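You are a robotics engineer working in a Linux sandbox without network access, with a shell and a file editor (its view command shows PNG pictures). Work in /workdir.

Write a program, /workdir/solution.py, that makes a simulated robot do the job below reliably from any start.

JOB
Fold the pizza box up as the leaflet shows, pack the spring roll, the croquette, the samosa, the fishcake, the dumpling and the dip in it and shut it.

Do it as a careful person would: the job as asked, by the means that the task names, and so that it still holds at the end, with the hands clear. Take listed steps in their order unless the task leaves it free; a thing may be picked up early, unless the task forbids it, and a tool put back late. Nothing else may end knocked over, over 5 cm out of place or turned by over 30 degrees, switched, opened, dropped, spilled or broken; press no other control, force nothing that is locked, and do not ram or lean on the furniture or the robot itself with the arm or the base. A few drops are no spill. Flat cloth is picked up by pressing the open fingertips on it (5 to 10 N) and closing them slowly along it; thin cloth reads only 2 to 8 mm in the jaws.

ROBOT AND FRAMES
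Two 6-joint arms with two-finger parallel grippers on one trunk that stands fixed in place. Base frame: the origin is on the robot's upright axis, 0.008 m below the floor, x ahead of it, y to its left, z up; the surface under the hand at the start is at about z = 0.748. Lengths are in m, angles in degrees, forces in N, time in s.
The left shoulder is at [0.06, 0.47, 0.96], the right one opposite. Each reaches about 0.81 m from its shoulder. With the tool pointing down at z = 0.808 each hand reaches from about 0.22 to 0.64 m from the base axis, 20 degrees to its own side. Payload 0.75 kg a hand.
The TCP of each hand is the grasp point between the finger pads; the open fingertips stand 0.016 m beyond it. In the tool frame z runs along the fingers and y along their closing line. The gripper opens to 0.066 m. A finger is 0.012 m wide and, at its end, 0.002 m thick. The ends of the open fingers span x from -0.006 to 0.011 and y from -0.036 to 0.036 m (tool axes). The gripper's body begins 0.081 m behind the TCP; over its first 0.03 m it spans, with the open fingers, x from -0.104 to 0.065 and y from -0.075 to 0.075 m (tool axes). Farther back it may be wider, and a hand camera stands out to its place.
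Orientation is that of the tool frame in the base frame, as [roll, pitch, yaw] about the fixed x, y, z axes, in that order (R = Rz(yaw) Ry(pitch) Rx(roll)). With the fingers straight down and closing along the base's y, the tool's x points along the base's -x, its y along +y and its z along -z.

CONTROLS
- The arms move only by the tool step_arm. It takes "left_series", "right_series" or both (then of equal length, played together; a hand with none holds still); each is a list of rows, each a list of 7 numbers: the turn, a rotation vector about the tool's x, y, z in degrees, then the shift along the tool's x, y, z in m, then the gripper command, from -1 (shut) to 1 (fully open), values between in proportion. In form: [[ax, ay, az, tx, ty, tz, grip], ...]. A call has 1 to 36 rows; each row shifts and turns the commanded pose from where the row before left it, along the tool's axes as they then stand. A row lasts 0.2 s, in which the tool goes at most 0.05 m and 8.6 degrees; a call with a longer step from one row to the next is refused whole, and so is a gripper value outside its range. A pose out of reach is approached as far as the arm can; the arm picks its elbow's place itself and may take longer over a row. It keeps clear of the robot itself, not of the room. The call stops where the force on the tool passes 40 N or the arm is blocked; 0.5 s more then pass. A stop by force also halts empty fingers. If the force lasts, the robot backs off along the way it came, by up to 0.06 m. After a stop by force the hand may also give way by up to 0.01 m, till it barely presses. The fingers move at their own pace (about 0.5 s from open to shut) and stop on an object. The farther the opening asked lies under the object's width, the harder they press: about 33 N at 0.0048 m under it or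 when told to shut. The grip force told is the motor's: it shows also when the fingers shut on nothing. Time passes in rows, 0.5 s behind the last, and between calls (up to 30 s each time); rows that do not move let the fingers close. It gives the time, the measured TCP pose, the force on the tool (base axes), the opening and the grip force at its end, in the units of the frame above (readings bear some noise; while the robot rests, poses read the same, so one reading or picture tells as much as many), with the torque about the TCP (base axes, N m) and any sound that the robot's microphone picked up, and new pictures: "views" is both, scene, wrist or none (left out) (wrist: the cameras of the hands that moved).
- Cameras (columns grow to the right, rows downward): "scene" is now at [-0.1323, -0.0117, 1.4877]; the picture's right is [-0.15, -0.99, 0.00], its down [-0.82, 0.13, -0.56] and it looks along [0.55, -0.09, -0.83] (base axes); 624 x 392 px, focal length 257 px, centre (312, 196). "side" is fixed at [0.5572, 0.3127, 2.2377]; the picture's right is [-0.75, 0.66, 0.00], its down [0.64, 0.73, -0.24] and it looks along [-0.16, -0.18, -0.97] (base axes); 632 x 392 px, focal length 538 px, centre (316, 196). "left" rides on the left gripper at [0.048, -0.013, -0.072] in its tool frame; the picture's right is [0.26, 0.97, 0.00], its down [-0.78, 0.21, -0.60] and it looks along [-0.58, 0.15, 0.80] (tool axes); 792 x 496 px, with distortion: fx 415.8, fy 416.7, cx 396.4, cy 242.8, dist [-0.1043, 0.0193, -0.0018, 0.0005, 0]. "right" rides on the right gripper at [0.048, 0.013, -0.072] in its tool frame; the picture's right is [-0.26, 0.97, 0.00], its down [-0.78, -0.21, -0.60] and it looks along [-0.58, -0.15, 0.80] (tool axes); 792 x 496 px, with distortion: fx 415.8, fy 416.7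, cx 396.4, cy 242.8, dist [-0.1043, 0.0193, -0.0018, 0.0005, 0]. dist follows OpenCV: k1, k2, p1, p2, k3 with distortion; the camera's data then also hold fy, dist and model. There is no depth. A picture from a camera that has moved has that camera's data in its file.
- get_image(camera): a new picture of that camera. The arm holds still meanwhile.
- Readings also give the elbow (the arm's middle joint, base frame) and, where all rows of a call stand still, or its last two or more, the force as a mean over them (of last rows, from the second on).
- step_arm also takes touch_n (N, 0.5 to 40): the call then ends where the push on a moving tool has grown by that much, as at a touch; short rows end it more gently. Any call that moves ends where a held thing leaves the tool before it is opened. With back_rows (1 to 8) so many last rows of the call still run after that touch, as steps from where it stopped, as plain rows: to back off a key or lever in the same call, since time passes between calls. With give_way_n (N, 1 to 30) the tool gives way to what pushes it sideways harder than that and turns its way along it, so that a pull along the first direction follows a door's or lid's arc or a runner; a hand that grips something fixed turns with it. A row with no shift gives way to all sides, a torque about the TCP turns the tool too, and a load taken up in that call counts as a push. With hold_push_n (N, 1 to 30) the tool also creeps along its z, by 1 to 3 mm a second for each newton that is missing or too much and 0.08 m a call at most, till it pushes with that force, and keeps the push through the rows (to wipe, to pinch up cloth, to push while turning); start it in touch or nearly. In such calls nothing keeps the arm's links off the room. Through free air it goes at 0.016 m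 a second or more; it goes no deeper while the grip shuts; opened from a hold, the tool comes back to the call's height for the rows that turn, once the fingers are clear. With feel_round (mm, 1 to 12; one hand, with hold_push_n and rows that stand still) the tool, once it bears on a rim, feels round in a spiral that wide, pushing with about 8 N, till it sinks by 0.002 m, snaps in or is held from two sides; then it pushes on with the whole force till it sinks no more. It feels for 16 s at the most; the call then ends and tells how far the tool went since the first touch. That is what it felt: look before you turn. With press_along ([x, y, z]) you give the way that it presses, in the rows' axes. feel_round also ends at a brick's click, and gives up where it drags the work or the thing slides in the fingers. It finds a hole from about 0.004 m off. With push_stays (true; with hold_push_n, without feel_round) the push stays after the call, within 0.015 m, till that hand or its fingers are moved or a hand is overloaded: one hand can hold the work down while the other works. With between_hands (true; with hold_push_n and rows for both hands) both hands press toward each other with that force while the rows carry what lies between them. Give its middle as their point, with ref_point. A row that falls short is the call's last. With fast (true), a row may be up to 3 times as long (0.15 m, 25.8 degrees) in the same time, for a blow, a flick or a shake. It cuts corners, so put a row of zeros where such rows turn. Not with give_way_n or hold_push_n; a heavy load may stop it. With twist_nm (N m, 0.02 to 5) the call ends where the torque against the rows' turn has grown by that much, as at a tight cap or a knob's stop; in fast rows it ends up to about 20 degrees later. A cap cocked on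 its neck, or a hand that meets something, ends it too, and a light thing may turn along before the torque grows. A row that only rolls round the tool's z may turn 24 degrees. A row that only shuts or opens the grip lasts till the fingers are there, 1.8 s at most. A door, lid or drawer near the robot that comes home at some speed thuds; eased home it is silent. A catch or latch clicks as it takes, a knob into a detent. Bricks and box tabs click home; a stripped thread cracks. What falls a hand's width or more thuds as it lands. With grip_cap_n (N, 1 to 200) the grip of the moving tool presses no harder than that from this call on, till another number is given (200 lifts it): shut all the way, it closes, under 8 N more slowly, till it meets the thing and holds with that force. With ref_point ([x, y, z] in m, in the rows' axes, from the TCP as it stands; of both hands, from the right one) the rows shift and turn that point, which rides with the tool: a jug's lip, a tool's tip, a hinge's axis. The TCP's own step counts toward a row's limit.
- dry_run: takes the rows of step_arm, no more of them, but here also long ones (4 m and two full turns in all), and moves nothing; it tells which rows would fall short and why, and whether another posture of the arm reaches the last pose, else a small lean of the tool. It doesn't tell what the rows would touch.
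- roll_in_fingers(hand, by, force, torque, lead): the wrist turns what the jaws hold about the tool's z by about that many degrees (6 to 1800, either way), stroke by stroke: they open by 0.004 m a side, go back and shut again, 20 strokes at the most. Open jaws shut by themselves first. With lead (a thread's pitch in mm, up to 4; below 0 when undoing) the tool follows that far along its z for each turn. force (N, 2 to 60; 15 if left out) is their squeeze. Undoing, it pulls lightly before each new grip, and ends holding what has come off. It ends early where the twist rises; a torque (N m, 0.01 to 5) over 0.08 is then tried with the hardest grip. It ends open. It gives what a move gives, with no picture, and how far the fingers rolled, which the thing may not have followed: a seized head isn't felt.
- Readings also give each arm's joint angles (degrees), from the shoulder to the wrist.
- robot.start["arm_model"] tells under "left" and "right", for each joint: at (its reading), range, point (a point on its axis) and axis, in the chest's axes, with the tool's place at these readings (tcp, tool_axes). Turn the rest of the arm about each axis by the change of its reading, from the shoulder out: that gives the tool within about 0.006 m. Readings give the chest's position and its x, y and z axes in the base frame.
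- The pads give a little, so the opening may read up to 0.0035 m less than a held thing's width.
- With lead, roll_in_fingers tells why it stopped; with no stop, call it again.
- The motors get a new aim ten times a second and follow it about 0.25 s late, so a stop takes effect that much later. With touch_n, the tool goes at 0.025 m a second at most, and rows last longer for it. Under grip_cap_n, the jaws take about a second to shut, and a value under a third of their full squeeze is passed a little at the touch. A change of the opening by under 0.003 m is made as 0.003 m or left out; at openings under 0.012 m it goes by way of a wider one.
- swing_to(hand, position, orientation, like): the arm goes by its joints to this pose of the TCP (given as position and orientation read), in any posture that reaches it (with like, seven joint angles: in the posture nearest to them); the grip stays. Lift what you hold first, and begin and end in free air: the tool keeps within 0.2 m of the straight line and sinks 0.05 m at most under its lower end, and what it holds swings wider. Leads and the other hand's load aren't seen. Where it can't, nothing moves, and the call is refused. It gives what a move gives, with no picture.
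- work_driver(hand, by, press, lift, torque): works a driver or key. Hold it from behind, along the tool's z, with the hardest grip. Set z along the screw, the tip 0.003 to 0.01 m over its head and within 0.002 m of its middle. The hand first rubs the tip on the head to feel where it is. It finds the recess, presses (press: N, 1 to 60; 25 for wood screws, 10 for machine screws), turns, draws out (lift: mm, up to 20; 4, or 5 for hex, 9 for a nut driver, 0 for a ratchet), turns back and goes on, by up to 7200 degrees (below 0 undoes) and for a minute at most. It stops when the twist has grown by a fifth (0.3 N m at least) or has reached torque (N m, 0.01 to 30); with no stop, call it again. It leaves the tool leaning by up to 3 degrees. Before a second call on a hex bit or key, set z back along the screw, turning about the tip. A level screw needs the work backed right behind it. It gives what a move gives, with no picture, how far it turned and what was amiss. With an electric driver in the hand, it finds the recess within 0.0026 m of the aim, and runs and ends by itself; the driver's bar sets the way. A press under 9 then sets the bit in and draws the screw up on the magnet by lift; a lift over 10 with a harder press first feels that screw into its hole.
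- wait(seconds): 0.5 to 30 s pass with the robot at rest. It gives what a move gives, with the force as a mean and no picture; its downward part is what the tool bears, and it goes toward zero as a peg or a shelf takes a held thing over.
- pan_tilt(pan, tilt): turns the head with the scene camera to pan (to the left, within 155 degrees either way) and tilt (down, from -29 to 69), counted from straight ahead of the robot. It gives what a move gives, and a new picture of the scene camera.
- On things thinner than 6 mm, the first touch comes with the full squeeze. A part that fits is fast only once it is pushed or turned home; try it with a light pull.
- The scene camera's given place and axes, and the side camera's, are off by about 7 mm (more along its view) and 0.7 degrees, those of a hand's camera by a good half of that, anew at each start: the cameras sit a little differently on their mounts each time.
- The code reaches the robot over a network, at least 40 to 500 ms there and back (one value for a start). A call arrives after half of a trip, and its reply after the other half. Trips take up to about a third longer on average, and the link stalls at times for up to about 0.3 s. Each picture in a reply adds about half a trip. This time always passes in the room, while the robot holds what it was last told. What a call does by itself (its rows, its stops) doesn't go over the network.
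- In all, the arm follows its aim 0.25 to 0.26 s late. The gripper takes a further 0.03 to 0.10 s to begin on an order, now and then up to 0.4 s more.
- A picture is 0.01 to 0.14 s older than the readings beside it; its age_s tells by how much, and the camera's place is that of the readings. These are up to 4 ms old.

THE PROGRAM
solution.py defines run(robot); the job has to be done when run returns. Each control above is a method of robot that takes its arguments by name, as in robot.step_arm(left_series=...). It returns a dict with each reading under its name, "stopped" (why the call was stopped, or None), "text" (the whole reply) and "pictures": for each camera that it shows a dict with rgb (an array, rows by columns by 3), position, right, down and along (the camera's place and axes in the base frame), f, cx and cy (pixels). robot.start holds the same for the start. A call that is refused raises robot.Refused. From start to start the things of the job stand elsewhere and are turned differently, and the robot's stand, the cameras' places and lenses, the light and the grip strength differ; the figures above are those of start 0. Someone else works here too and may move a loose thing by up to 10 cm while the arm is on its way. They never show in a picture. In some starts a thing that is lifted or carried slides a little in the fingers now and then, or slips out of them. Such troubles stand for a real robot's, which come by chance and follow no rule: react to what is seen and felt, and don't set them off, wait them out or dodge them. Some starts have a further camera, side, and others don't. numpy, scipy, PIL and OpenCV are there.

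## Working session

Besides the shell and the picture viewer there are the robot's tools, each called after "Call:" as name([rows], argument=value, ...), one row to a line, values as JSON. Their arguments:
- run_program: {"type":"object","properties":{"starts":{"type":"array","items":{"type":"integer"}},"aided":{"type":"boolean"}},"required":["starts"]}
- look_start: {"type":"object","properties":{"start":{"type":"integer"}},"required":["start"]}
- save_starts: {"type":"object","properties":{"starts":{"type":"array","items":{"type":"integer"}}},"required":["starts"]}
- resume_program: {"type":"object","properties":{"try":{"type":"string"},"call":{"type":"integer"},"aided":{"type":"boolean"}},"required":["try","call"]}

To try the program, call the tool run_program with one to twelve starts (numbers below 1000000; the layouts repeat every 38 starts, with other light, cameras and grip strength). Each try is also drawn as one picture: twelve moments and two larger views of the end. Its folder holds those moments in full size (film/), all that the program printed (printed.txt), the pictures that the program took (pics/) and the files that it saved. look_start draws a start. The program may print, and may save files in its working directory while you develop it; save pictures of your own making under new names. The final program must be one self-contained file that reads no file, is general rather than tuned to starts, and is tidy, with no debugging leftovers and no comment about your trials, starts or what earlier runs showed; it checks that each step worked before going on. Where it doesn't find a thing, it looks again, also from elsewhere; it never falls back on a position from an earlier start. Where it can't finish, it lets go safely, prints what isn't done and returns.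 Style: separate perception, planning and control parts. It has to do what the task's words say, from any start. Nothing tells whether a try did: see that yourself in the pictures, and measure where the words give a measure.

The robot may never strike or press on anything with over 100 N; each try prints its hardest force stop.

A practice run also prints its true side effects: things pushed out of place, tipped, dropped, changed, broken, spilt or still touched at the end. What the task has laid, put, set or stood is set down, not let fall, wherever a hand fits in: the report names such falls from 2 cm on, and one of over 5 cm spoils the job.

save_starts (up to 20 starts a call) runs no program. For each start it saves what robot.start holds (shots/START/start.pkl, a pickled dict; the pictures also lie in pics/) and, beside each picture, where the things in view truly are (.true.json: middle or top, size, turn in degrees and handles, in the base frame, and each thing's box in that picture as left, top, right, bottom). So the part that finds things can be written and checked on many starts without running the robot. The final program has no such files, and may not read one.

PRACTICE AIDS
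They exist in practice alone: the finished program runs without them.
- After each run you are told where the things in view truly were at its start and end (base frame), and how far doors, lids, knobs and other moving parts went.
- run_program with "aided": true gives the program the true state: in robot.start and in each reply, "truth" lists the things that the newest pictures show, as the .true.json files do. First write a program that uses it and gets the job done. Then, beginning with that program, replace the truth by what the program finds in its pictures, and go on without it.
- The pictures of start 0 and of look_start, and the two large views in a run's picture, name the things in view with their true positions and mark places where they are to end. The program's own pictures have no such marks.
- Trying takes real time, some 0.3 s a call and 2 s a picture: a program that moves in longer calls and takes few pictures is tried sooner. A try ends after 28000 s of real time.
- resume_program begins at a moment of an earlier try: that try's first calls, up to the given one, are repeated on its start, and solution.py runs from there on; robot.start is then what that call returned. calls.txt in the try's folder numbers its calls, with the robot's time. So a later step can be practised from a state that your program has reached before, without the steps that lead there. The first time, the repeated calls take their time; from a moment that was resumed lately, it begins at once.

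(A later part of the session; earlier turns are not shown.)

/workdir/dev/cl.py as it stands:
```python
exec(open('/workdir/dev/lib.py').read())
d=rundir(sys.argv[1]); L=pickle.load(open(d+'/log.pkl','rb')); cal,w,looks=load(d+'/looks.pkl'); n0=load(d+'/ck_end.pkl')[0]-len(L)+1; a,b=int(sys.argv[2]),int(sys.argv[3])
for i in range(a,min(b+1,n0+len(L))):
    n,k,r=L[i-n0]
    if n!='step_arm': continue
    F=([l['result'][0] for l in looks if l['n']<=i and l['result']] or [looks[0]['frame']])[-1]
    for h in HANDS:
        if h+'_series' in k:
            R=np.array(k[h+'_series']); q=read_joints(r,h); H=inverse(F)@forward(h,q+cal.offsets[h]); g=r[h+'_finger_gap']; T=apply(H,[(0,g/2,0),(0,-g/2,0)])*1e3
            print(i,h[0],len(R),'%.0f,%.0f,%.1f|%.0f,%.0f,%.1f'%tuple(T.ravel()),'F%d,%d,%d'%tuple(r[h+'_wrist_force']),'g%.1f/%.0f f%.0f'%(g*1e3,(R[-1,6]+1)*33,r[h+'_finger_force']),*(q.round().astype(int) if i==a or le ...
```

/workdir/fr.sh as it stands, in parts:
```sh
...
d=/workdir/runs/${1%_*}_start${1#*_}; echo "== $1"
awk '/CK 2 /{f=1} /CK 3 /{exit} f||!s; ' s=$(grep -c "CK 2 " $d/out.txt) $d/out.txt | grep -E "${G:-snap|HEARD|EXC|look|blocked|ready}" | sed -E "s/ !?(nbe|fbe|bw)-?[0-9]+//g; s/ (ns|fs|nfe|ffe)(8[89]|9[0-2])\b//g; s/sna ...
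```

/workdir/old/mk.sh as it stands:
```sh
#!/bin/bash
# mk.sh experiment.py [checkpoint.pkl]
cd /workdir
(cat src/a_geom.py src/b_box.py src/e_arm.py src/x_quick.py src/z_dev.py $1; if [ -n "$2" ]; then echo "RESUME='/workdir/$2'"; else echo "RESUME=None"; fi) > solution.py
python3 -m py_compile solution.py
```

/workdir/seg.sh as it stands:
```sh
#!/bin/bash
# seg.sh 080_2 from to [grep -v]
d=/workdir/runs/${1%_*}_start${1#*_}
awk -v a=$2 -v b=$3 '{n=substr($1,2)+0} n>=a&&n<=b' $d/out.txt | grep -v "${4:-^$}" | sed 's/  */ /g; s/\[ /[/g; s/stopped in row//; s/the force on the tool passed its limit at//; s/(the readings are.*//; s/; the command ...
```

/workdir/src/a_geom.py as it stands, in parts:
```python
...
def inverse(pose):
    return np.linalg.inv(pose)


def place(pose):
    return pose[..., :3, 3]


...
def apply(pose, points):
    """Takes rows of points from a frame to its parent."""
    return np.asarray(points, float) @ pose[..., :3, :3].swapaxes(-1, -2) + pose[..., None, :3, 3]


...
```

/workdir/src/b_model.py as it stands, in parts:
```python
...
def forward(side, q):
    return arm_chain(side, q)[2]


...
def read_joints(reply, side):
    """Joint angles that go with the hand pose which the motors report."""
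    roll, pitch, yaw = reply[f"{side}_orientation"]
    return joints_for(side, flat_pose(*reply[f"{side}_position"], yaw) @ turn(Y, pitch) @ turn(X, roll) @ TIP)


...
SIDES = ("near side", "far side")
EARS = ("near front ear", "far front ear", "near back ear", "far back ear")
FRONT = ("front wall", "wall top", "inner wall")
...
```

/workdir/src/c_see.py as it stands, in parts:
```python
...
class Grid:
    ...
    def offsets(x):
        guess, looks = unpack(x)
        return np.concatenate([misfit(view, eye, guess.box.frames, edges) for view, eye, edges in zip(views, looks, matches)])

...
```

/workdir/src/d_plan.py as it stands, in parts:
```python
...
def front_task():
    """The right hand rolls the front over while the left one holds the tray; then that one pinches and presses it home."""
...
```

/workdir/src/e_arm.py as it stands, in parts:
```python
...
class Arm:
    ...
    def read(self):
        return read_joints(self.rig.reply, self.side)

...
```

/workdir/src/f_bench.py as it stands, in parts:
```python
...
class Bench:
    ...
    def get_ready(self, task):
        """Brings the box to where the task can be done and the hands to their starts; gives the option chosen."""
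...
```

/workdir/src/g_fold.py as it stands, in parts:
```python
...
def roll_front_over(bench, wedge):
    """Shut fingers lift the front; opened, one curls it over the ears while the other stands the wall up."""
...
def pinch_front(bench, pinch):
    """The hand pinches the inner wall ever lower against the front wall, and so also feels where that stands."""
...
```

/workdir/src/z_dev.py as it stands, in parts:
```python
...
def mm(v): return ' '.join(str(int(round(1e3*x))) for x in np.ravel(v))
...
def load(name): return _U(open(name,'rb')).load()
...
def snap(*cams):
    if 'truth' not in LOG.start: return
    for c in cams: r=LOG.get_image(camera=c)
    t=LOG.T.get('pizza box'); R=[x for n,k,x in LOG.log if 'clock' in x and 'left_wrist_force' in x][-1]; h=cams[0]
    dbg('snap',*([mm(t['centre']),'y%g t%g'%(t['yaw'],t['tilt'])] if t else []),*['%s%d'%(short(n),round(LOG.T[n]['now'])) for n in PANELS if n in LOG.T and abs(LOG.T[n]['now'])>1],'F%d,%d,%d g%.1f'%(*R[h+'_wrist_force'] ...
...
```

View /tmp/m.png

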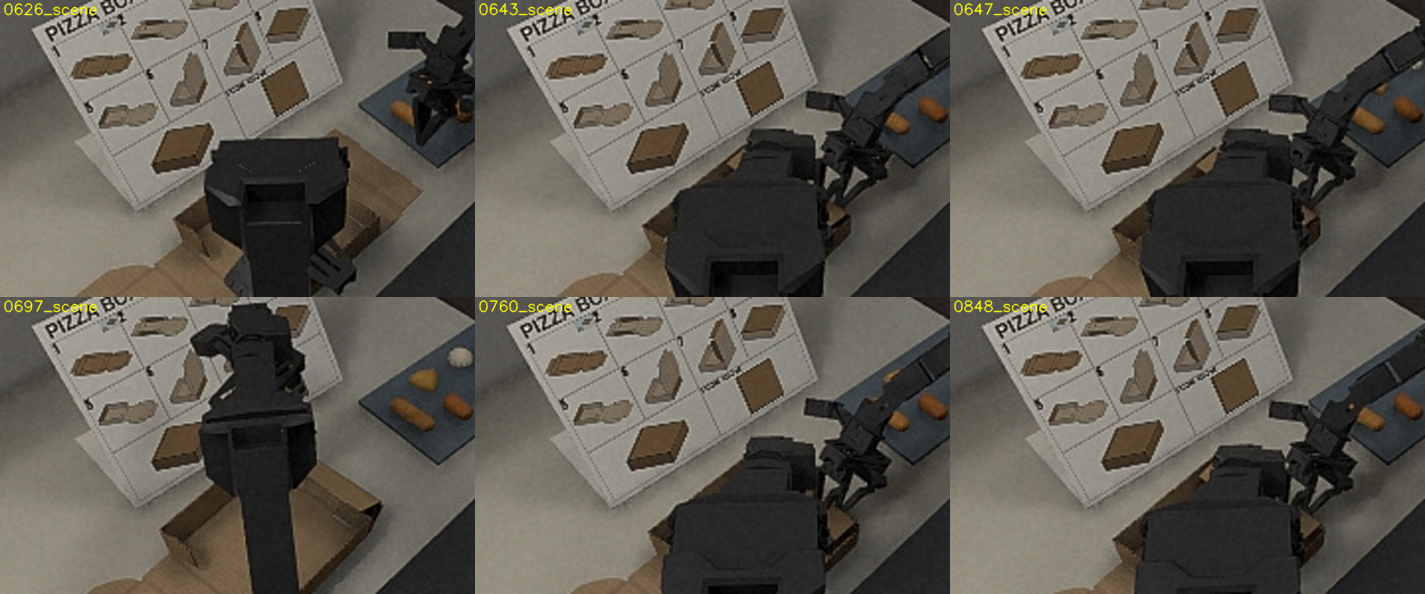

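```bash
cd /workdir && cat mk.sh; cat > /tmp/main.py <<'E'
def main(bench):
    snap('left','scene','right')
    wedge, _, pinch, press = bench.get_ready(front_task())
    bench.doubt = dict.fromkeys(FRONT, (0, 90))
    roll_front_over(bench, wedge)
    snap('right','scene')
    pinch_front(bench, pinch)
E
./mk.sh /tmp/main.py runs/095_start329/ck_2.pkl
```

```text
#!/bin/bash
# mk.sh main.py [checkpoint.pkl ...]
cd /workdir; m=$1; shift
(cat src/[a-z]_*.py $m; echo -n "RESUME=["; for f in "$@"; do echo -n "'/workdir/$(ls $f)',"; done; echo "]") > solution.py
python3 -m py_compile solution.py
```

Call:
resume_program(try="095_start329", call=606, aided=true)

```text
start 329: the program ran to its end; ended at 1180 s after 94 calls; force stops 2, the hardest at 40 N; side effects: none; picture: runs/096_start329/film.png
truly, at the start (base frame, m): pizza box middle [0.348, 0.246, 0.737], turned -7.0 degrees; spring roll middle [0.386, -0.098, 0.757], turned -180.0 degrees; pizza box inside top [0.348, 0.247, 0.738], turned -7.0 degrees; croquette middle [0.342, -0.163, 0.758], turned 171.0 degrees; samosa middle [0.426, -0.183, 0.755], turned -174.0 degrees; fishcake middle [0.331, -0.242, 0.754], turned 176.0 degrees; dumpling middle [0.415, -0.263, 0.758], turned 168.0 degrees; dip middle [0.37, -0.33, 0.761], turned -169.0 degrees; chopping board middle [0.378, -0.215, 0.74], turned 176.0 degrees; pizza box inner wall middle [0.324, 0.058, 0.737], turned to 0.0 degrees (shut 90.0, open 0.0); pizza box wall top middle [0.327, 0.086, 0.737], turned to -0.0 degrees (shut 90.0, open 0.0); pizza box front wall middle [0.331, 0.115, 0.737], turned to -0.0 degrees (shut 90.0, open 0.0); pizza box right front ear middle [0.457, 0.098, 0.737], turned to -0.0 degrees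 (shut 90.0, open 0.0); pizza box left front ear middle [0.205, 0.13, 0.737], turned to -0.0 degrees (shut 90.0, open 0.0); pizza box right side middle [0.474, 0.23, 0.737], turned to 0.0 degrees (shut 90.0, open 0.0); pizza box leaflet middle [0.634, 0.126, 0.868], turned -90.0 degrees
truly, at the end (base frame, m): pizza box middle [0.381, 0.222, 0.737], turned 3.0 degrees; spring roll middle [0.386, -0.098, 0.757], turned -180.0 degrees; pizza box inside top [0.381, 0.224, 0.738], turned 3.0 degrees; croquette middle [0.342, -0.163, 0.758], turned 171.0 degrees; samosa middle [0.426, -0.183, 0.755], turned -174.0 degrees; fishcake middle [0.331, -0.242, 0.754], turned 176.0 degrees; dumpling middle [0.415, -0.263, 0.758], turned 168.0 degrees; dip middle [0.37, -0.33, 0.761], turned -169.0 degrees; pizza box right front ear middle [0.46, 0.123, 0.763], turned to 89.6 degrees (shut 90.0, open 0.0); pizza box wall top middle [0.387, 0.119, 0.788], turned to 79.3 degrees (shut 90.0, open 0.0); pizza box inner wall middle [0.387, 0.123, 0.764], turned to 99.7 degrees (shut 90.0, open 0.0); pizza box front wall middle [0.387, 0.116, 0.762], turned to 89.5 degrees (shut 90.0, open 0.0); pizza box right side middle [0.483, 0.228, 0.762], turned to 88.8 degrees (shut 90.0, open 0.0); pizza box left front ear middle [0.315, 0.115, 0.763], turned to 89.6 degrees (shut 90.0, open 0.0); pizza box leaflet middle [0.652, 0.112, 0.868], turned -95.0 degrees; pizza box right back ear middle [0.449, 0.328, 0.763], turned to 93.0 degrees (shut 90.0, open 0.0)
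truly, parts that move: pizza box inner wall turns from 90 (shut) to 0 (open) degrees: 0 at the start, 0 to 108.6 on the way, 99.7 at the end; pizza box wall top turns from 90 (shut) to 0 (open) degrees: -0 at the start, -0.1 to 97 on the way, 79.3 at the end; pizza box front wall turns from 90 (shut) to 0 (open) degrees: -0 at the start, -12.5 to 91.5 on the way, 89.5 at the end; pizza box right front ear turns from 90 (shut) to 0 (open) degrees: -0 at the start, -9.8 to 157 on the way, 89.6 at the end; pizza box left front ear turns from 90 (shut) to 0 (open) degrees: -0 at the start, -4.7 to 157.6 on the way, 89.6 at the end; pizza box right side turns from 90 (shut) to 0 (open) degrees: 0 at the start, 0 to 140.4 on the way, 88.8 at the end; pizza box left side turns from 90 (shut) to 0 (open) degrees: 0 at the start, -0.1 to 137.6 on the way, 88.8 at the end; pizza box back wall turns from 90 (shut) to 0 (open) degrees: -0 at the start, -1.4 to 1.8 on the way, 0 at the end
```

```bash
cd /workdir; cut -c1-150 runs/096_start329/out.txt | head -50; python3 dev/cl.py 096_329 620 680 | cut -c1-120 | head -40
```

```text
[609] snap 376 211 737 y0 t0 nfe93 fs79 ffe93 fbe93 F0,0,-4 g29.9
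[618] look 0 box 377 214 y0.5 err 1 4 -2 0.5 t0
[628] look 1 box 381 214 y0.9 err 3 3 -2 0.9 t0 !ns=82/89
[628] ready r[-0.068,0] l[ns,-0.04,0,1] l[0.068,0] l[0,90]
[637] snap 377 211 752 y0 t5 bw2 ns86 nfe93 nbe92 ffe93 F2,-3,-3 g1.9
[640] snap 378 214 752 y0 t5 bw2 ns86 nfe93 nbe92 ffe93 F0,0,2 g0.0
[644] snap 380 210 737 y1 t0 fw10 wt5 iw4 ns89 nfe93 nbe92 ffe93 F0,0,1 g0.0
[646] snap 381 214 737 y2 t0 fw39 wt32 iw9 ns89 nfe93 nbe92 ffe93 F-3,-10,2 g0.0
[649] snap 382 216 737 y2 t0 fw92 wt57 iw25 ns89 nfe120 nbe92 ffe101 F-4,-10,9 g51.7
[655] look 2 box 388 221 y3.6 err 8 3 -2 1.6 t0 !wt=68/60 !iw=12/23 !ns=82/89 !nfe=94/110 !ffe=94/101
[659] look 3 box 388 226 y3.7 err 7 3 -2 1.7 t0 !iw=12/22 !ns=82/88 !nfe=94/108 !ffe=94/102
[661] snap 381 223 737 y2 t0 fw91 wt63 iw22 ns88 nfe107 nbe92 ffe102 F-5,-6,5 g52.0
[668] snap 382 222 737 y3 t0 fw91 wt86 iw40 ns89 nfe94 fs89 ffe94 F0,0,4 g62.1
[669] STOPPED stopped in row 4 (left hand): the held thing left the tool; the commanded pose is now the measured one
[671] snap 380 226 737 y2 t0 fw89 wt92 iw40 ns89 nfe91 fs89 ffe91 F5,-6,-2 g39.4
[672] STOPPED stopped in row 4 (left hand): the held thing left the tool; the commanded pose is now the measured one
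[674] snap 382 225 737 y3 t0 fw88 wt97 iw44 ns90 nfe90 fs90 ffe90 F3,-1,1 g35.0
[675] STOPPED stopped in row 3 (left hand): the held thing left the tool; the commanded pose is now the measured one
[677] snap 383 223 737 y3 t0 fw89 wt97 iw52 ns90 nfe90 fs90 ffe90 F-2,2,4 g30.4
[679] snap 383 221 737 y3 t0 fw89 wt97 iw58 ns90 nfe90 fs90 ffe90 F-4,4,4 g28.2
[681] snap 383 221 737 y3 t0 fw89 wt95 iw65 ns90 nfe90 fs90 ffe90 F0,2,5 g23.6
[684] snap 382 221 738 y3 t1 fw90 wt70 iw109 ns88 nfe90 fs88 ffe90 F5,-6,-2 g9.5
[686] snap 382 222 737 y3 t0 fw90 wt72 iw108 ns88 nfe90 fs88 ffe90 F6,-5,-3 g8.3
[689] snap 381 221 737 y3 t0 fw90 wt70 iw109 ns88 nfe90 fs88 ffe90 F-5,5,1 g11.4
[691] snap 381 221 740 y3 t2 fw90 wt73 iw107 ns88 nfe90 fs88 ffe90 F-6,6,0 g8.3
[692] HEARD click, click
[693] snap 381 221 737 y3 t0 fw90 wt80 iw101 ns89 nfe90 fs89 ffe90 F4,-5,12 g8.7
[695] snap 381 221 737 y3 t0 fw90 wt80 iw101 ns89 nfe90 fs89 ffe90 F-1,1,1 g9.2
[700] snap 381 222 737 y3 t0 fw90 wt79 iw100 nfe90 fs89 ffe90 fbe93 F0,0,-3 g66.0
[700] CK end t=1180 real=144
620 l 3 -122,41,30.2|-82,41,30.2 F0,0,1 g39.9/40 f0 -46 16 131 2 33 -137 
621 l 4 -102,41,30.2|-100,41,30.2 F1,1,5 g2.0/0 f30 
622 l 3 -102,41,30.0|-100,41,30.0 F2,-1,5 g1.9/0 f30 
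623 l 3 -102,41,30.0|-100,41,30.0 F0,0,16 g1.9/0 f30 
624 r 24 -61,-234,69.2|-61,-234,69.2 F1,0,1 g0.0/0 f23 
629 r 3 -67,-222,11.6|-67,-222,11.6 F-3,-3,2 g0.0/0 f24 
630 r 1 -67,-221,12.0|-67,-221,12.0 F3,4,-4 g0.0/0 f24 
631 r 1 -67,-222,15.5|-67,-222,15.5 F3,4,-3 g0.0/0 f24 
632 r 1 -69,-223,13.0|-69,-223,13.0 F-2,-5,2 g0.0/0 f24 
633 r 1 -67,-220,13.9|-67,-220,13.9 F-1,-2,2 g0.0/0 f24 
634 l 2 -106,42,30.0|-104,42,30.0 F1,0,6 g1.9/0 f30 
635 l 7 -106,44,49.9|-104,44,50.0 F2,-3,-3 g1.9/0 f30 
638 r 6 -66,-207,6.1|-66,-207,6.1 F0,0,2 g0.0/0 f24 
641 l 5 -104,42,32.3|-102,42,32.3 F-3,4,2 g1.9/0 f30 
642 l 3 -104,41,30.3|-102,41,30.3 F0,2,4 g1.9/0 f30 
643 l 3 -104,41,30.2|-102,41,30.2 F1,1,10 g1.9/0 f30 
645 r 12 -61,-154,65.2|-61,-154,65.2 F-3,-10,2 g0.0/0 f23 
647 r 3 -65,-151,63.5|-65,-189,28.6 F0,0,3 g51.3/52 f0 
648 r 19 -59,-68,60.4|-60,-105,24.7 F-4,-10,9 g51.7/52 f0 
650 l 2 -105,45,30.8|-103,45,30.8 F1,2,-8 g2.0/0 f30 
651 l 3 -123,39,34.8|-83,39,35.0 F0,0,-3 g39.9/40 f0 
652 l 4 -126,40,115.3|-86,40,115.4 F-1,0,-2 g39.9/40 f0 
656 r 3 -69,-63,59.5|-69,-101,23.5 F-5,-7,6 g52.0/52 f1 
662 l 16 67,-67,90.2|68,-129,90.1 F-6,4,0 g62.1/62 f0 
663 l 1 70,-69,80.7|70,-131,80.7 F-6,5,0 g62.1/62 f0 
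664 l 1 68,-72,84.5|67,-135,84.8 F7,-5,-1 g62.1/62 f0 
665 l 1 69,-69,85.1|68,-131,85.1 F4,-3,-2 g62.1/62 f0 
666 l 5 70,-69,54.7|70,-132,54.8 F0,0,7 g62.2/62 f1 
667 l 5 68,-66,29.5|69,-128,29.2 F0,0,4 g62.1/62 f0 
669 l 4 67,-69,27.0|67,-108,26.9 F1,-1,1 g39.6/40 f3 stopped in row 4 (left hand): the held t
670 l 1 65,-67,27.1|65,-106,26.6 F5,-6,-2 g39.4/40 f3 
672 l 4 68,-71,22.7|68,-106,22.4 F-1,2,3 g34.8/35 f1 stopped in row 4 (left hand): the held t
673 l 1 69,-72,22.5|69,-107,22.2 F3,-1,1 g35.0/35 f2 
675 l 4 70,-78,17.5|71,-108,17.6 F-2,0,3 g30.4/31 f1 stopped in row 3 (left hand): the held t
676 l 2 71,-78,17.5|71,-108,17.6 F-2,2,4 g30.4/31 f2 
678 l 3 71,-82,12.7|72,-110,13.1 F-4,4,4 g28.2/29 f4 
680 l 3 72,-86,13.0|72,-110,13.1 F0,2,5 g23.6/22 f7 
```

```bash
cd /workdir && cat dev/cl.py; cat dev/lib.py | head -40; sed -n 1,140p src/b_model.py
```

```text
exec(open('/workdir/dev/lib.py').read())
d=rundir(sys.argv[1]); L=pickle.load(open(d+'/log.pkl','rb')); cal,w,looks=load(d+'/looks.pkl'); n0=load(d+'/ck_end.pkl')[0]-len(L)+1; a,b=int(sys.argv[2]),int(sys.argv[3])
for i in range(a,min(b+1,n0+len(L))):
    n,k,r=L[i-n0]
    if n!='step_arm': continue
    F=([l['result'][0] for l in looks if l['n']<=i and l['result']] or [looks[0]['frame']])[-1]
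    for h in HANDS:
        if h+'_series' in k:
            R=np.array(k[h+'_series']); q=read_joints(r,h); H=inverse(F)@forward(h,q+cal.offsets[h]); g=r[h+'_finger_gap']; T=apply(H,[(0,g/2,0),(0,-g/2,0)])*1e3
            print(i,h[0],len(R),'%.0f,%.0f,%.1f|%.0f,%.0f,%.1f'%tuple(T.ravel()),'F%d,%d,%d'%tuple(r[h+'_wrist_force']),'g%.1f/%.0f f%.0f'%(g*1e3,(R[-1,6]+1)*33,r[h+'_finger_force']),*(q.round().astype(int) if i==a or len(sys.argv)>4 else ()),(r['stopped'] or '')[:40])
import pickle,json,glob,sys,time,os
for f in sorted(glob.glob('/workdir/src/[a-y]_*.py')): exec(compile(open(f).read(),f,'exec'))
np.set_printoptions(precision=3,suppress=True,linewidth=200)
def things(s):
    T={}
    for f in glob.glob(f'/workdir/shots/{s}/pics/*.true.json'):
        for t in json.load(open(f))['things']: T[t['name']]=t
    return T
def overlay(view,world,eye=None,names=PARTS,scale=1.0):
    eye=view.eye if eye is None else eye; im=np.clip(view.colour[...,::-1]*view.calibration.gains[view.camera][::-1]*190,0,255).astype(np.uint8).copy(); im[view.hidden,0]=110
    e=match_edges(view,eye,world,names,0.002,3); uv=view.project(moved(part_frames(world)[e.parts],e.points),eye); im=cv2.resize(im,None,fx=scale,fy=scale,interpolation=cv2.INTER_AREA)
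    for p,w in zip((uv+0.5)*scale-0.5,e.weights): cv2.circle(im,np.int32(p*16).tolist(),20,(0,0,255) if w==0 else (0,255,0) if w==1 else (255,255,0),-1,16,4)
    return im
def sheet(ims,cols,out='/tmp/m.png',labels=None):
    h=max(i.shape[0] for i in ims);w=max(i.shape[1] for i in ims); S=np.zeros((h*((len(ims)+cols-1)//cols),w*cols,3),np.uint8)
    for k,i in enumerate(ims):
        S[k//cols*h:,k%cols*w:][:i.shape[0],:i.shape[1]]=i
        if labels: cv2.putText(S,str(labels[k]),(k%cols*w+3,k//cols*h+14),0,0.5,(0,255,255),1,16)
    cv2.imwrite(out,S)
exec(compile(open('/workdir/src/z_dev.py').read(),'/workdir/src/z_dev.py','exec'))
def rundir(n): return sorted(glob.glob(f'/workdir/runs/{n}*'))[0] if '_' not in str(n) else '/workdir/runs/%s_start%s'%tuple(n.split('_'))
def revive(d,l,cal):
    v=View.__new__(View); v.camera=l['camera']; v.calibration=cal; v.picture=l['picture']|{'rgb':cv2.imread(d+'/'+l['picture']['file'])[...,::-1]}; v.joints=l['joints']; v.gaps=l['gaps']; v.hidden=v.robot_mask()
    colour=cv2.GaussianBlur(v.picture["rgb"].astype(np.float32),(0,0),1.0)+3; v.colour=colour/np.percentile(colour[...,0][~v.hidden],80); return v
def offline_world(s):
    f,b,l,m,foods=pickle.load(open('/workdir/dev/worlds.pkl','rb'))[s]; w=World(Box(f),b,l); w.table_map=m; w.foods=foods; return w
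def plan_pic(w,boxes,k=0.75):
    im=np.uint8(np.dstack([w.table_map[0]>0,w.table_map[1]>0,w.table_map[0]>0])*200).copy(); P=lambda F,o:[np.int32(TABLE_GRID.cells(apply(F,at_height(o,0)))[:,::-1])]
    im[:45]//=2; cv2.fillPoly(im,P(w.board,BOARD_OUTLINE),(150,80,30)); cv2.fillPoly(im,P(w.leaflet,rectangle(.0965,.21)+(.0965,0)),(0,200,255))
    for n,F in w.foods.items(): cv2.fillPoly(im,P(F,FOODS[n].outline),(255,255,255))
    for b,c in zip(boxes,[(0,0,0),(0,0,255),(255,0,0),(255,0,255),(0,120,0),(0,120,120)]*3):
        for n,F in zip(PANELS,b.frames): cv2.polylines(im,P(F,PANELS[n].outline),True,c)
    return cv2.resize(im[::-1,::-1][30:,40:340],None,fx=k,fy=k,interpolation=cv2.INTER_AREA)
# ===========================================================================
# Model: the robot
# ===========================================================================
# Hand poses are those of the point midway between the fingertips, with the tool's axes.

HANDS = ("left", "right")
OTHER = {"left": "right", "right": "left"}
SIGN = {"left": 1, "right": -1, "near": -1, "far": 1}
SHOULDER = {side: np.array([0.06, 0.47 * SIGN[side], 0.96]) for side in HANDS}
UPPER_ARM, FOREARM = np.array([0.0595, 0, 0.3]), 0.3
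CROOK = np.degrees(np.arctan2(UPPER_ARM[0], UPPER_ARM[2]))
TIP = shift(0.0027, 0, 0.016)  # the fingertips in the tool frame
WRIST_TO_TIP = shift(z=0.1997) @ TIP
FULL_GAP = 0.066
DOWN = turn(Y, 180)
JOINT_LOW = np.array([-170, -100, CROOK + 12, -170, 10, -174])  # short of the stops and of singular postures
JOINT_HIGH = np.array([170, 69.5, 172, 170, 125, 174])
JOINT_STOPS = np.array([174.5, 69.8, 177, 174.5, 125.7, 174.5])
CAMERA_MOUNT = {side: shift(0.0457, -0.0127 * SIGN[side], -0.0885)
                @ axes((-0.5767, 0.1527 * SIGN[side], 0.8026), np.array([0.2559 * SIGN[side], 0.9667, 0]))
                for side in HANDS}

# Balls (x, y, z, radius) that fill the hand; those of a finger ride on its jaw.
FINGER_BALLS = np.array([(0, 0.001, -0.003, 0.003), (0, 0.002, -0.015, 0.006)] + [
    (s * x, y, z, r) for s in (1, -1)
    for x, y, z, r in ((0.007, 0.005, -0.03, 0.007), (0.011, 0.01, -0.046, 0.009), (0.015, 0.015, -0.066, 0.013))])
HAND_BALLS = np.vstack([
    FINGER_BALLS, FINGER_BALLS * [1, -1, 1, 1],
    [(x, s * y, z, 0.014) for x in (-0.012, 0.012) for s in (1, -1) for y, z in ((0.025, -0.1), (0.064, -0.108))],
    [(0.051, 0.012, -0.101, 0.013), (0.051, -0.012, -0.101, 0.013), (-0.092, 0, -0.136, 0.03),
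     (-0.02, 0, -0.136, 0.033), (0, 0, -0.175, 0.043), (0, 0, -0.216, 0.04)]])
BALL_JAW = np.r_[np.repeat([0.5, -0.5], len(FINGER_BALLS)), np.zeros(len(HAND_BALLS) - 2 * len(FINGER_BALLS))]
LINK_SHARES = np.linspace(0, 1, 7)[1:, None]
BALL_RADII = np.r_[HAND_BALLS[:, 3], np.full(2 * len(LINK_SHARES), 0.042)]

PLATFORM = Solid.prism([(-0.18, 0.77), (0.18, 0.77), (0.18, 0.809), (0.179, 0.81), (-0.18, 0.81)], -0.62, 0.62).at(turn(X, 90))
ROBOT_BODY = [PLATFORM] + [Solid.prism(circle(radius, 8) + SHOULDER[side][:2], 0.8, top)
                           for side in HANDS for radius, top in ((0.105, 0.9), (0.06, 1.0))]


def arm_chain(side, q):
    """Elbow, wrist and hand pose at the joint angles q."""
    q = np.moveaxis(q, -1, 0)
    elbow = shift(*SHOULDER[side]) @ turn(Z, q[0]) @ turn(Y, q[1]) @ shift(*UPPER_ARM)
    wrist = elbow @ turn(Y, q[2]) @ shift(z=FOREARM)
    return place(elbow), place(wrist), wrist @ turn(Z, q[3]) @ turn(Y, q[4]) @ turn(Z, q[5]) @ WRIST_TO_TIP


def forward(side, q):
    return arm_chain(side, q)[2]


def joints_for(side, hand):
    """Elbow-up joint angles for a hand pose; beyond its reach the elbow comes out overstretched."""
    x, y, z = np.moveaxis(place(hand @ inverse(WRIST_TO_TIP)) - SHOULDER[side], -1, 0)
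    upper = np.linalg.norm(UPPER_ARM)
    cosine = (x * x + y * y + z * z - upper ** 2 - FOREARM ** 2) / (2 * upper * FOREARM)
    bend = np.arccos(np.clip(cosine, -1, 1)) - np.arccosh(np.maximum(cosine, 1))
    lean = np.arctan2(np.hypot(x, y), z) - np.arctan2(FOREARM * np.sin(bend), upper + FOREARM * np.cos(bend))
    waist, lean, bend = np.degrees([np.arctan2(y, x), lean, bend])
    m = turn(Y, -lean - bend) @ turn(Z, -waist) @ hand
    wrist = np.degrees([np.arctan2(m[..., 1, 2], m[..., 0, 2]), np.arccos(np.clip(m[..., 2, 2], -1, 1)),
                        np.arctan2(m[..., 2, 1], -m[..., 2, 0])])
    return np.stack([waist, lean - CROOK, bend + CROOK, *wrist], -1)


def hand_balls(hand, gap):
    return apply(hand, HAND_BALLS[:, :3] + np.multiply.outer(gap, BALL_JAW)[..., None] * Y)


def arm_balls(side, q, gap):
    """Middles of the balls of BALL_RADII: hand, forearm and upper arm."""
    elbow, wrist, hand = arm_chain(side, q)
    links = [a[..., None, :] + LINK_SHARES * (b - a)[..., None, :] for a, b in ((wrist, elbow), (elbow, SHOULDER[side]))]
    return np.concatenate([hand_balls(hand, gap), *links], -2)


def read_joints(reply, side):
    """Joint angles that go with the hand pose which the motors report."""
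    roll, pitch, yaw = reply[f"{side}_orientation"]
    return joints_for(side, flat_pose(*reply[f"{side}_position"], yaw) @ turn(Y, pitch) @ turn(X, roll) @ TIP)


# ===========================================================================
# Model: the box
# ===========================================================================
# The box frame lies in the middle of the floor panel, half way through the card, with y
# toward the lid and x away from the robot. Outlines are given as on the flat blank.

CARD = 0.003
HALF_WIDTH, HALF_LENGTH, WALL_HEIGHT = 0.1015, 0.1067, 0.0514
Panel = namedtuple("Panel", "parent crease width outline solid")


def box_panels():
    panels = {}

    def add(name, parent, crease, outward, outline):
        outline = np.array(outline)[ConvexHull(outline).vertices]
        panels[name] = Panel(parent, shift(*crease) @ axes(Z, outward), ((outline - crease) @ outward[:2]).max(),
                             outline, Solid.prism(outline, -CARD / 2, CARD / 2))

    def across(name, parent, outward, inner, outer):
        add(name, parent, (0, inner[1]), outward, [(s * x, y) for x, y in (inner, outer) for s in (1, -1)])

    across("floor", None, Y, (HALF_WIDTH, -HALF_LENGTH), (HALF_WIDTH, HALF_LENGTH))
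    across("front wall", "floor", -Y, (0.103, -HALF_LENGTH), (0.103, -0.1578))
    across("wall top", "front wall", -Y, (0.103, -0.1578), (0.0985, -0.1644))
    across("inner wall", "wall top", -Y, (0.0985, -0.1644), (0.0965, -0.2127))
    across("back wall", "floor", Y, (0.102, HALF_LENGTH), (0.102, 0.158))
    across("lid", "back wall", Y, (0.0965, 0.158), (0.0965, 0.36))
    across("lid flap", "lid", Y, (0.093, 0.36), (0.083, 0.403))
    for name in "near", "far":
        s = np.array([SIGN[name], 1])
        add(f"{name} tab", "inner wall", s * (0.056, -0.2127), -Y,
            s * [(0.038, -0.2127), (0.041, -0.2155), (0.072, -0.2155), (0.075, -0.2127)])
        add(f"{name} side", "floor", s * (HALF_WIDTH, 0), s[0] * X,
            s * [(HALF_WIDTH, -0.1032), (0.1529, -0.1032), (0.1529, 0.1032), (HALF_WIDTH, 0.1032)])
        for end, e in ("front", s * (1, -1)), ("back", s):
            add(f"{name} {end} ear", f"{name} side", e * (0.1285, 0.1032), e[1] * Y,
                e * [(0.1055, 0.1032), (0.1515, 0.1032), (0.1515, 0.1415), (0.142, 0.1612), (0.1055, 0.1612)])
        add(f"{name} wing", "lid", s * (0.0965, 0.273), s[0] * X,
            s * [(0.0965, 0.163), (0.113, 0.1695), (0.122, 0.178), (0.132, 0.193), (0.141, 0.21),
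                 (0.141, 0.337), (0.0965, 0.3535)])
    return panels


PANELS = box_panels()
BLANK_OUTLINES = [panel.outline for panel in PANELS.values()]
SIDES = ("near side", "far side")
EARS = ("near front ear", "far front ear", "near back ear", "far back ear")
FRONT = ("front wall", "wall top", "inner wall")
BACK = ("back wall", "lid")
LID = (*BACK, "lid flap")
WINGS = ("far wing", "near wing")


def carried_by(names):
    """The named panels and all that hang on them."""
    found = set(names)
```

```bash
cd /workdir && cat > dev/fp.py <<'E'
exec(open('/workdir/dev/lib.py').read())
for d in sorted(sum([glob.glob('/workdir/runs/%s*'%a) for a in sys.argv[1:]],[])):
  try: L=pickle.load(open(d+'/log.pkl','rb')); cal,w,looks=load(d+'/looks.pkl'); n0=load(d+'/ck_end.pkl')[0]-len(L)+1
  except Exception as e: continue
  S=[(i+n0,k,r) for i,(n,k,r) in enumerate(L) if n=='step_arm' and 'left_series' in k]
  G=[round((k['left_series'][-1][6]+1)*33) for i,k,r in S]
  for j in range(len(S)-1):
    if G[j]==62 and G[j+1]==40:
      i,k,r=S[j]; lk=[l for l in looks if l['n']<=i and l['result']]; F=lk[-1]['result'][0]; s=''
      for i,k,r in S[j-1:j+1]:
        H=inverse(F)@forward('left',read_joints(r,'left')+cal.offsets['left']); T=apply(H,[(0,.031,0),(0,-.031,0)])*1e3; T=T[T[:,1].argmax()]
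        s+=' %4.0f,%.0f,%.0f F%d,%d'%(*T,*r['left_wrist_force'][1:])
      strokes=0; fin=''
      for i2,k2,r2 in S[j+1:j+50]:
        if r2.get('heard'): fin='click+%d'%(i2-i); break
      # face
      for i2,k2,r2 in S[j+1:j+50]:
        if r2['left_finger_gap']<0.0095:
          H=inverse(F)@forward('left',read_joints(r2,'left')+cal.offsets['left']); fin+=' mid%.0f'%(H[1,3]*1e3); break
      A=lk[-1]['result'][1]; t=lk[-1]['truth'].get('pizza box')
      print(d[14:],i,s,fin,'ears %d %d sides %d %d'%(A[EARS[0]],A[EARS[1]],A[SIDES[0]],A[SIDES[1]]),'err '+mm((place(F)-t['centre'])) if t else '')
E
python3 dev/fp.py 085 087 088 089 090 095 096
```

```text
087_start44 589    69,-68,56 F0,6   67,-68,33 F0,5 click+24 mid-104 ears 93 91 sides 81 84 err 8 -1 -2
088_start11 593    69,-68,54 F0,6   68,-68,35 F-1,10 click+30 mid-105 ears 94 94 sides 80 85 err 8 5 -3
088_start16 623    68,-67,53 F0,5   66,-64,27 F1,5  mid-105 ears 93 90 sides 85 84 err 1 1 0
088_start16 755    71,-68,53 F0,2   68,-66,30 F-1,2  mid-105 ears 93 90 sides 85 84 err -3 2 0
088_start17 608    70,-69,55 F-1,6   67,-65,30 F0,6 click+23 mid-105 ears 93 91 sides 80 85 err 7 0 0
088_start18 539    68,-69,56 F1,7   68,-67,33 F0,7 click+29 mid-104 ears 92 92 sides 82 85 err 2 0 -2
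088_start19 552    68,-68,53 F0,6   67,-66,28 F0,5 click+59 mid-104 ears 92 92 sides 80 85 err 9 -3 0
088_start22 610    67,-70,56 F1,6   66,-71,35 F-2,9 click+24 mid-105 ears 92 88 sides 82 85 err 5 -1 0
088_start24 625    67,-71,55 F0,6   66,-71,37 F1,8 click+23 mid-105 ears 93 94 sides 82 83 err 5 -1 -1
088_start26 593    66,-72,53 F-1,3   66,-74,39 F0,14 click+22 mid-104 ears 94 92 sides 79 85 err 16 1 -1
088_start29 522    70,-71,56 F0,5   70,-70,35 F0,8 click+40 mid-105 ears 92 92 sides 78 86 err 13 -3 0
088_start30 596    69,-69,56 F0,5   68,-67,35 F-2,7 click+29 mid-104 ears 92 91 sides 82 76 err 5 0 -1
088_start31 565    69,-69,56 F0,6   67,-66,32 F0,6 click+28 mid-102 ears 93 91 sides 82 84 err 11 -5 0
089_start16 622    68,-66,53 F0,5   66,-62,28 F1,5 click+30 mid-104 ears 93 90 sides 85 84 err 2 2 0
090_start28 573    68,-69,55 F-1,5   67,-68,31 F0,5 click+30 mid-104 ears 93 91 sides 79 85 err 3 -1 0
090_start29 597    69,-70,57 F0,6   69,-71,39 F1,12 click+24 mid-104 ears 94 92 sides 82 85 err 12 -3 -1
090_start32 629    69,-71,56 F0,5   67,-69,35 F0,7 click+29 mid-104 ears 92 89 sides 82 85 err 0 1 0
090_start33 612    67,-71,53 F1,6   67,-72,33 F0,7 click+21 mid-104 ears 92 92 sides 80 86 err -2 -4 -2
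090_start35 617    68,-71,53 F1,5   67,-72,36 F-1,12 click+22 mid-103 ears 93 92 sides 83 83 err -1 3 -3
090_start36 602    70,-70,56 F0,5   70,-71,39 F-3,11 click+22 mid-105 ears 93 93 sides 79 85 err 9 -2 -2
090_start76 613    69,-69,55 F0,6   70,-70,38 F-2,10 click+19 mid-104 ears 92 91 sides 84 77 err 9 2 1
090_start77 662    69,-69,56 F0,6   68,-69,35 F0,8 click+19 mid-104 ears 93 94 sides 83 84 err 11 -5 1
090_start78 606    68,-69,54 F-1,5   66,-67,30 F0,5 click+22 mid-105 ears 93 92 sides 80 85 err 6 0 -2
090_start79 569    67,-71,53 F0,6   66,-71,32 F0,7 click+24 mid-105 ears 93 91 sides 81 84 err 7 -1 -1
090_start80 632    68,-70,54 F2,6   67,-68,31 F0,6 click+28 mid-104 ears 92 90 sides 78 83 err -3 -2 -1
095_start310 486    68,-69,54 F0,5   67,-68,32 F-2,7 click+13 mid-104 ears 93 91 sides 82 83 
095_start311 662    68,-69,54 F0,6   67,-69,33 F0,5 click+17 mid-104 ears 92 90 sides 83 85 
095_start312 549    68,-69,55 F0,6   66,-66,28 F2,6 click+17 mid-105 ears 94 92 sides 85 78 
095_start313 564    70,-69,54 F0,5   69,-64,27 F0,4 click+15 mid-105 ears 93 90 sides 82 84 
095_start314 639    67,-70,54 F1,6   67,-72,37 F-3,10 click+24 mid-104 ears 92 92 sides 82 86 
095_start316 606    68,-72,58 F1,6   68,-73,40 F-1,13 click+13 mid-105 ears 93 90 sides 82 85 
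095_start317 622    67,-69,55 F0,7   66,-65,30 F1,5 click+19 mid-104 ears 93 88 sides 81 82 
095_start318 591    67,-70,53 F0,7   66,-70,33 F-1,8 click+13 mid-104 ears 92 93 sides 82 85 
095_start324 657    68,-69,53 F0,5   67,-69,36 F1,10 click+12 mid-104 ears 94 93 sides 84 83 
095_start325 651    69,-70,54 F0,4   68,-67,32 F0,6 click+13 mid-104 ears 93 92 sides 82 86 
095_start329 654    67,-71,55 F0,8   68,-75,41 F-2,16  mid-104 ears 93 94 sides 81 79 
095_start329 766    71,-68,55 F2,5   67,-64,28 F0,4  mid-104 ears 93 94 sides 81 79 
095_start329 1065    70,-71,56 F0,10   64,-64,26 F2,2  mid59 ears 93 94 sides 82 80 
095_start331 678    68,-69,53 F0,6   68,-72,36 F-1,10 click+13 mid-105 ears 93 88 sides 82 83 
096_start329 667    70,-69,55 F0,7   68,-66,30 F0,4 click+25 mid-104 ears 93 94 sides 81 79 err 7 3 -2
```

```bash
cd /workdir && for r in 088_26:593 090_29:597 090_36:602 090_35:617 090_76:613 088_22:610; do echo == $r; W=120 ./seg.sh ${r%:*} $((${r#*:}-16)) $((${r#*:}+18)) "STOPPED\|look" | sed -E 's/snap [0-9]+ ([0-9]+) 7[0-9]+/\1/; s/ t0//; s/ (nbe|fbe)[0-9]+//g'; done
```

```text
== 088_26:593
[594] 224 y6 fw90 wt87 iw29 nfe96 fs92 ffe99 F-2,0,14 g61.9
[596] 225 y6 fw90 wt96 iw30 nfe92 ffe92 F8,-6,-1 g41.0
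[599] 226 y7 fw90 wt97 iw41 nfe92 ffe92 F7,-5,-1 g35.0
[601] 225 y7 fw90 wt97 iw50 nfe91 ffe91 F-7,5,3 g30.0
[603] 223 y7 fw90 wt97 iw54 F-6,3,3 g30.0
[605] 224 y7 fw89 wt97 iw63 F-7,6,4 g23.2
[608] 224 y7 fw90 wt71 iw109 F9,-6,-2 g8.4
[611] 224 y7 fw89 wt71 iw103 F0,0,-2 g12.5
== 090_29:597
[581] 235 y0 fw8 wt4 iw3 nfe94 ffe92 F-1,0,1 g0.0
[583] 241 y2 fw35 wt31 iw9 nfe94 ffe92 F-2,-10,2 g0.0
[586] 241 y2 fw91 wt65 iw14 nfe110 ffe101 F-4,-10,7 g52.1
[598] 243 y2 fw91 wt90 iw29 ns92 nfe97 fs92 ffe97 F-2,1,12 g61.7
[600] 242 y2 fw90 wt98 iw27 ns91 nfe93 fs91 ffe93 F5,-2,-2 g41.3
[603] 244 y2 fw90 wt98 iw41 ns91 nfe92 fs91 ffe92 F7,-4,-1 g34.3
[606] 243 y2 fw90 wt98 iw50 ns91 nfe92 fs91 ffe92 F-1,2,3 g31.0
[608] 242 y2 fw90 wt98 iw56 ns91 nfe92 fs91 ffe92 F-4,3,5 g27.4
[610] 242 y2 fw89 wt97 iw62 ns91 fs91 F-7,6,5 g23.8
[613] 241 y2 fw90 wt70 iw109 F7,-6,-2 g9.6
[615] 241 y3 fw90 wt73 iw107 F9,-6,-3 g8.3
== 090_36:602
[587] 211 y3 fw91 wt65 iw14 nfe110 ffe101 F-4,-9,10 g51.9
[603] 220 y3 fw91 wt94 iw24 ns92 nfe96 fs92 ffe96 F1,-3,11 g61.6
[605] 218 y3 fw91 wt98 iw24 ns91 nfe94 fs91 ffe94 F7,-7,0 g41.2
[607] 220 y3 fw91 wt99 iw38 ns91 nfe93 fs91 ffe93 F-5,4,7 g34.2
[609] 218 y3 fw90 wt98 iw51 ns91 nfe92 fs91 ffe92 F-2,3,3 g29.8
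[611] 217 y3 fw90 wt98 iw55 ns91 nfe92 fs91 ffe92 F-4,4,5 g29.3
[613] 217 y3 fw89 wt97 iw63 ns91 fs91 F-7,6,6 g23.8
[616] 217 y3 fw90 wt72 iw109 F6,-4,-3 g8.2
[619] 217 y3 fw90 wt70 iw108 F-7,6,0 g11.2
== 090_35:617
[602] 235 y4 fw91 wt65 iw13 nfe111 ffe101 F-4,-11,8 g52.6
[618] 246 y4 fw91 wt88 iw30 ns92 nfe98 fs92 ffe98 F1,-1,12 g61.9
[620] 249 y3 fw90 wt97 iw31 nfe92 ffe92 F3,-3,0 g40.6
[622] 250 y3 fw90 wt98 iw41 nfe92 ffe92 F-4,4,6 g35.0
[624] 248 y4 fw89 wt96 iw55 F-3,2,1 g29.8
[626] 247 y3 fw89 wt97 iw58 F-5,5,5 g29.3
[628] 246 y4 fw89 wt95 iw65 F-6,7,4 g24.1
[631] 246 y4 fw90 wt70 iw109 F7,-6,-3 g9.5
[633] 247 y4 fw90 wt73 iw107 F6,-5,-3 g8.5
== 090_76:613
[597] 214 y3 fw38 wt32 iw9 nfe93 ffe93 F-2,-9,2 g0.0
[600] 214 y3 fw91 wt63 iw15 nfe110 ffe100 F-2,-9,9 g52.5
[611] blocked settle 2 4
[614] 216 y3 fw91 wt93 iw21 ns92 nfe97 fs92 ffe97 F1,-2,10 g61.5
[616] 217 y2 fw90 wt98 iw24 ns91 nfe94 fs91 ffe94 F3,-4,0 g41.1
[618] 219 y2 fw91 wt98 iw39 ns91 nfe93 fs91 ffe93 F-5,4,6 g35.4
[620] 215 y2 fw90 wt98 iw50 ns91 nfe92 fs91 ffe92 F-3,4,3 g31.2
[623] 215 y2 fw90 wt98 iw56 ns91 nfe92 fs91 ffe92 F3,-1,3 g28.8
[625] 215 y2 fw89 wt97 iw63 ns91 fs91 F-5,5,1 g24.0
[628] 215 y3 t1 fw90 wt72 iw108 F6,-6,-3 g8.4
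[631] 215 y3 fw90 wt78 iw101 F-6,6,1 g11.4
== 088_22:610
[594] 226 y0 fw91 wt62 iw16 nfe112 ffe100 F-4,-11,9 g52.2
[611] 233 y1 fw91 wt98 iw25 ns92 nfe94 fs91 ffe94 F2,-2,9 g61.8
[613] 230 y1 fw91 wt98 iw26 ns92 nfe94 fs91 ffe94 F6,-7,0 g41.8
[616] 232 y1 fw91 wt98 iw40 ns92 nfe93 fs91 ffe93 F-1,0,4 g34.8
[619] 230 y1 fw90 wt98 iw48 ns91 nfe92 fs91 ffe92 F2,0,5 g30.3
[621] 230 y1 fw90 wt98 iw54 ns91 nfe92 fs91 ffe92 F-3,4,6 g29.2
[623] 230 y2 fw89 wt97 iw62 ns91 fs91 F-5,6,5 g23.3
[626] 228 y2 fw89 wt73 iw99 F6,-5,0 g13.7
[628] 230 y1 fw90 wt75 iw105 F7,-6,-1 g8.5
```

```bash
cd /workdir && ls runs/095_start310/film; cat dev/end.py; python3 -c "
from PIL import Image
print(Image.open('runs/095_start310/film.png').size)
import glob
for f in sorted(glob.glob('runs/095_start310/film/*')): print(f, Image.open(f).size)" | tail -4
```

```text
00_0s.png
01_182s.png
02_512s.png
03_715s.png
04_978s.png
05_1120s.png
06_1238s.png
07_1382s.png
08_1602s.png
09_1751s.png
10_1862s.png
11_1937s.png
import pickle,glob,sys
for d in sorted(glob.glob(f'/workdir/runs/{sys.argv[1]}_start*')):
    L=pickle.load(open(d+'/log.pkl','rb')); T={}
    for i,(n,k,r) in enumerate(L):
        for t in r.get('truth',[]) if r.get('pictures') else []: T[t['name'].replace('pizza box ','')]=(len(L)-1-i,t)
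    print(d[-11:],*['%s %.0f%s'%(''.join(w[0] for w in n.split()),T[n][1]['now'],'' if T[n][0]<6 else '(%d ago)'%T[n][0]) for n in ('back wall','lid','lid flap','left lid wing','right lid wing') if n in T])
runs/095_start310/film/08_1602s.png (640, 400)
runs/095_start310/film/09_1751s.png (640, 400)
runs/095_start310/film/10_1862s.png (640, 400)
runs/095_start310/film/11_1937s.png (640, 400)
```

```bash
cd /workdir && cat > dev/fin.py <<'E'
import cv2,glob,sys,os,numpy as np
ims=[]
for d in sorted(sum([glob.glob('/workdir/runs/%s*'%a) for a in sys.argv[1:]],[])):
    im=cv2.imread(d+'/film.png'); print(d,im.shape)
E
python3 dev/fin.py 095_start310; cp runs/095_start313/film.png /tmp/m.png
```

```text
/workdir/runs/095_start310 (1000, 1280, 3)
```

View /tmp/m.png

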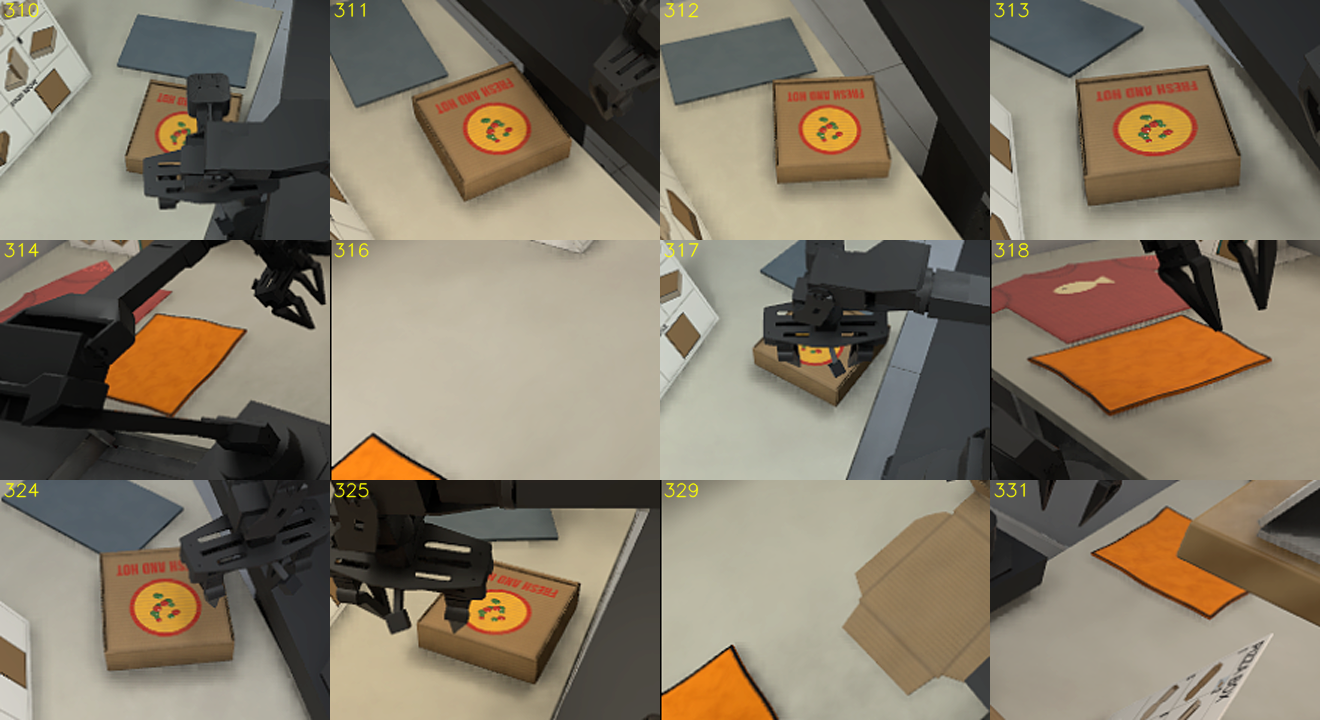

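```bash
cd /workdir && cat > dev/fin.py <<'E'
import cv2,glob,sys,os,numpy as np
ims=[]
for d in sorted(sum([glob.glob('/workdir/runs/%s*'%a) for a in sys.argv[1:]],[])):
    im=cv2.imread(sorted(glob.glob(d+'/film/*'))[-1]); hsv=cv2.cvtColor(im,cv2.COLOR_BGR2HSV)
    m=cv2.blur(((hsv[...,0]>12)&(hsv[...,0]<28)&(hsv[...,1]>170)).astype(np.float32),(41,41)); y,x=np.unravel_index(m.argmax(),m.shape)
    x=int(np.clip(x,110,530)); y=int(np.clip(y,80,320)); c=cv2.resize(im[y-80:y+80,x-110:x+110],None,fx=1.5,fy=1.5,interpolation=cv2.INTER_CUBIC)
    c=np.clip(c*(200/np.percentile(c,98)),0,255).astype(np.uint8); cv2.putText(c,d[-3:],(3,16),0,0.6,(0,255,255),1,16); ims.append(c)
while len(ims)%4: ims.append(ims[0]*0)
if os.path.exists('/tmp/m.png'): os.remove('/tmp/m.png')
cv2.imwrite('/tmp/m.png',np.vstack([np.hstack(ims[i:i+4]) for i in range(0,len(ims),4)]))
E
python3 dev/fin.py 095
```

```text
(no output)
```

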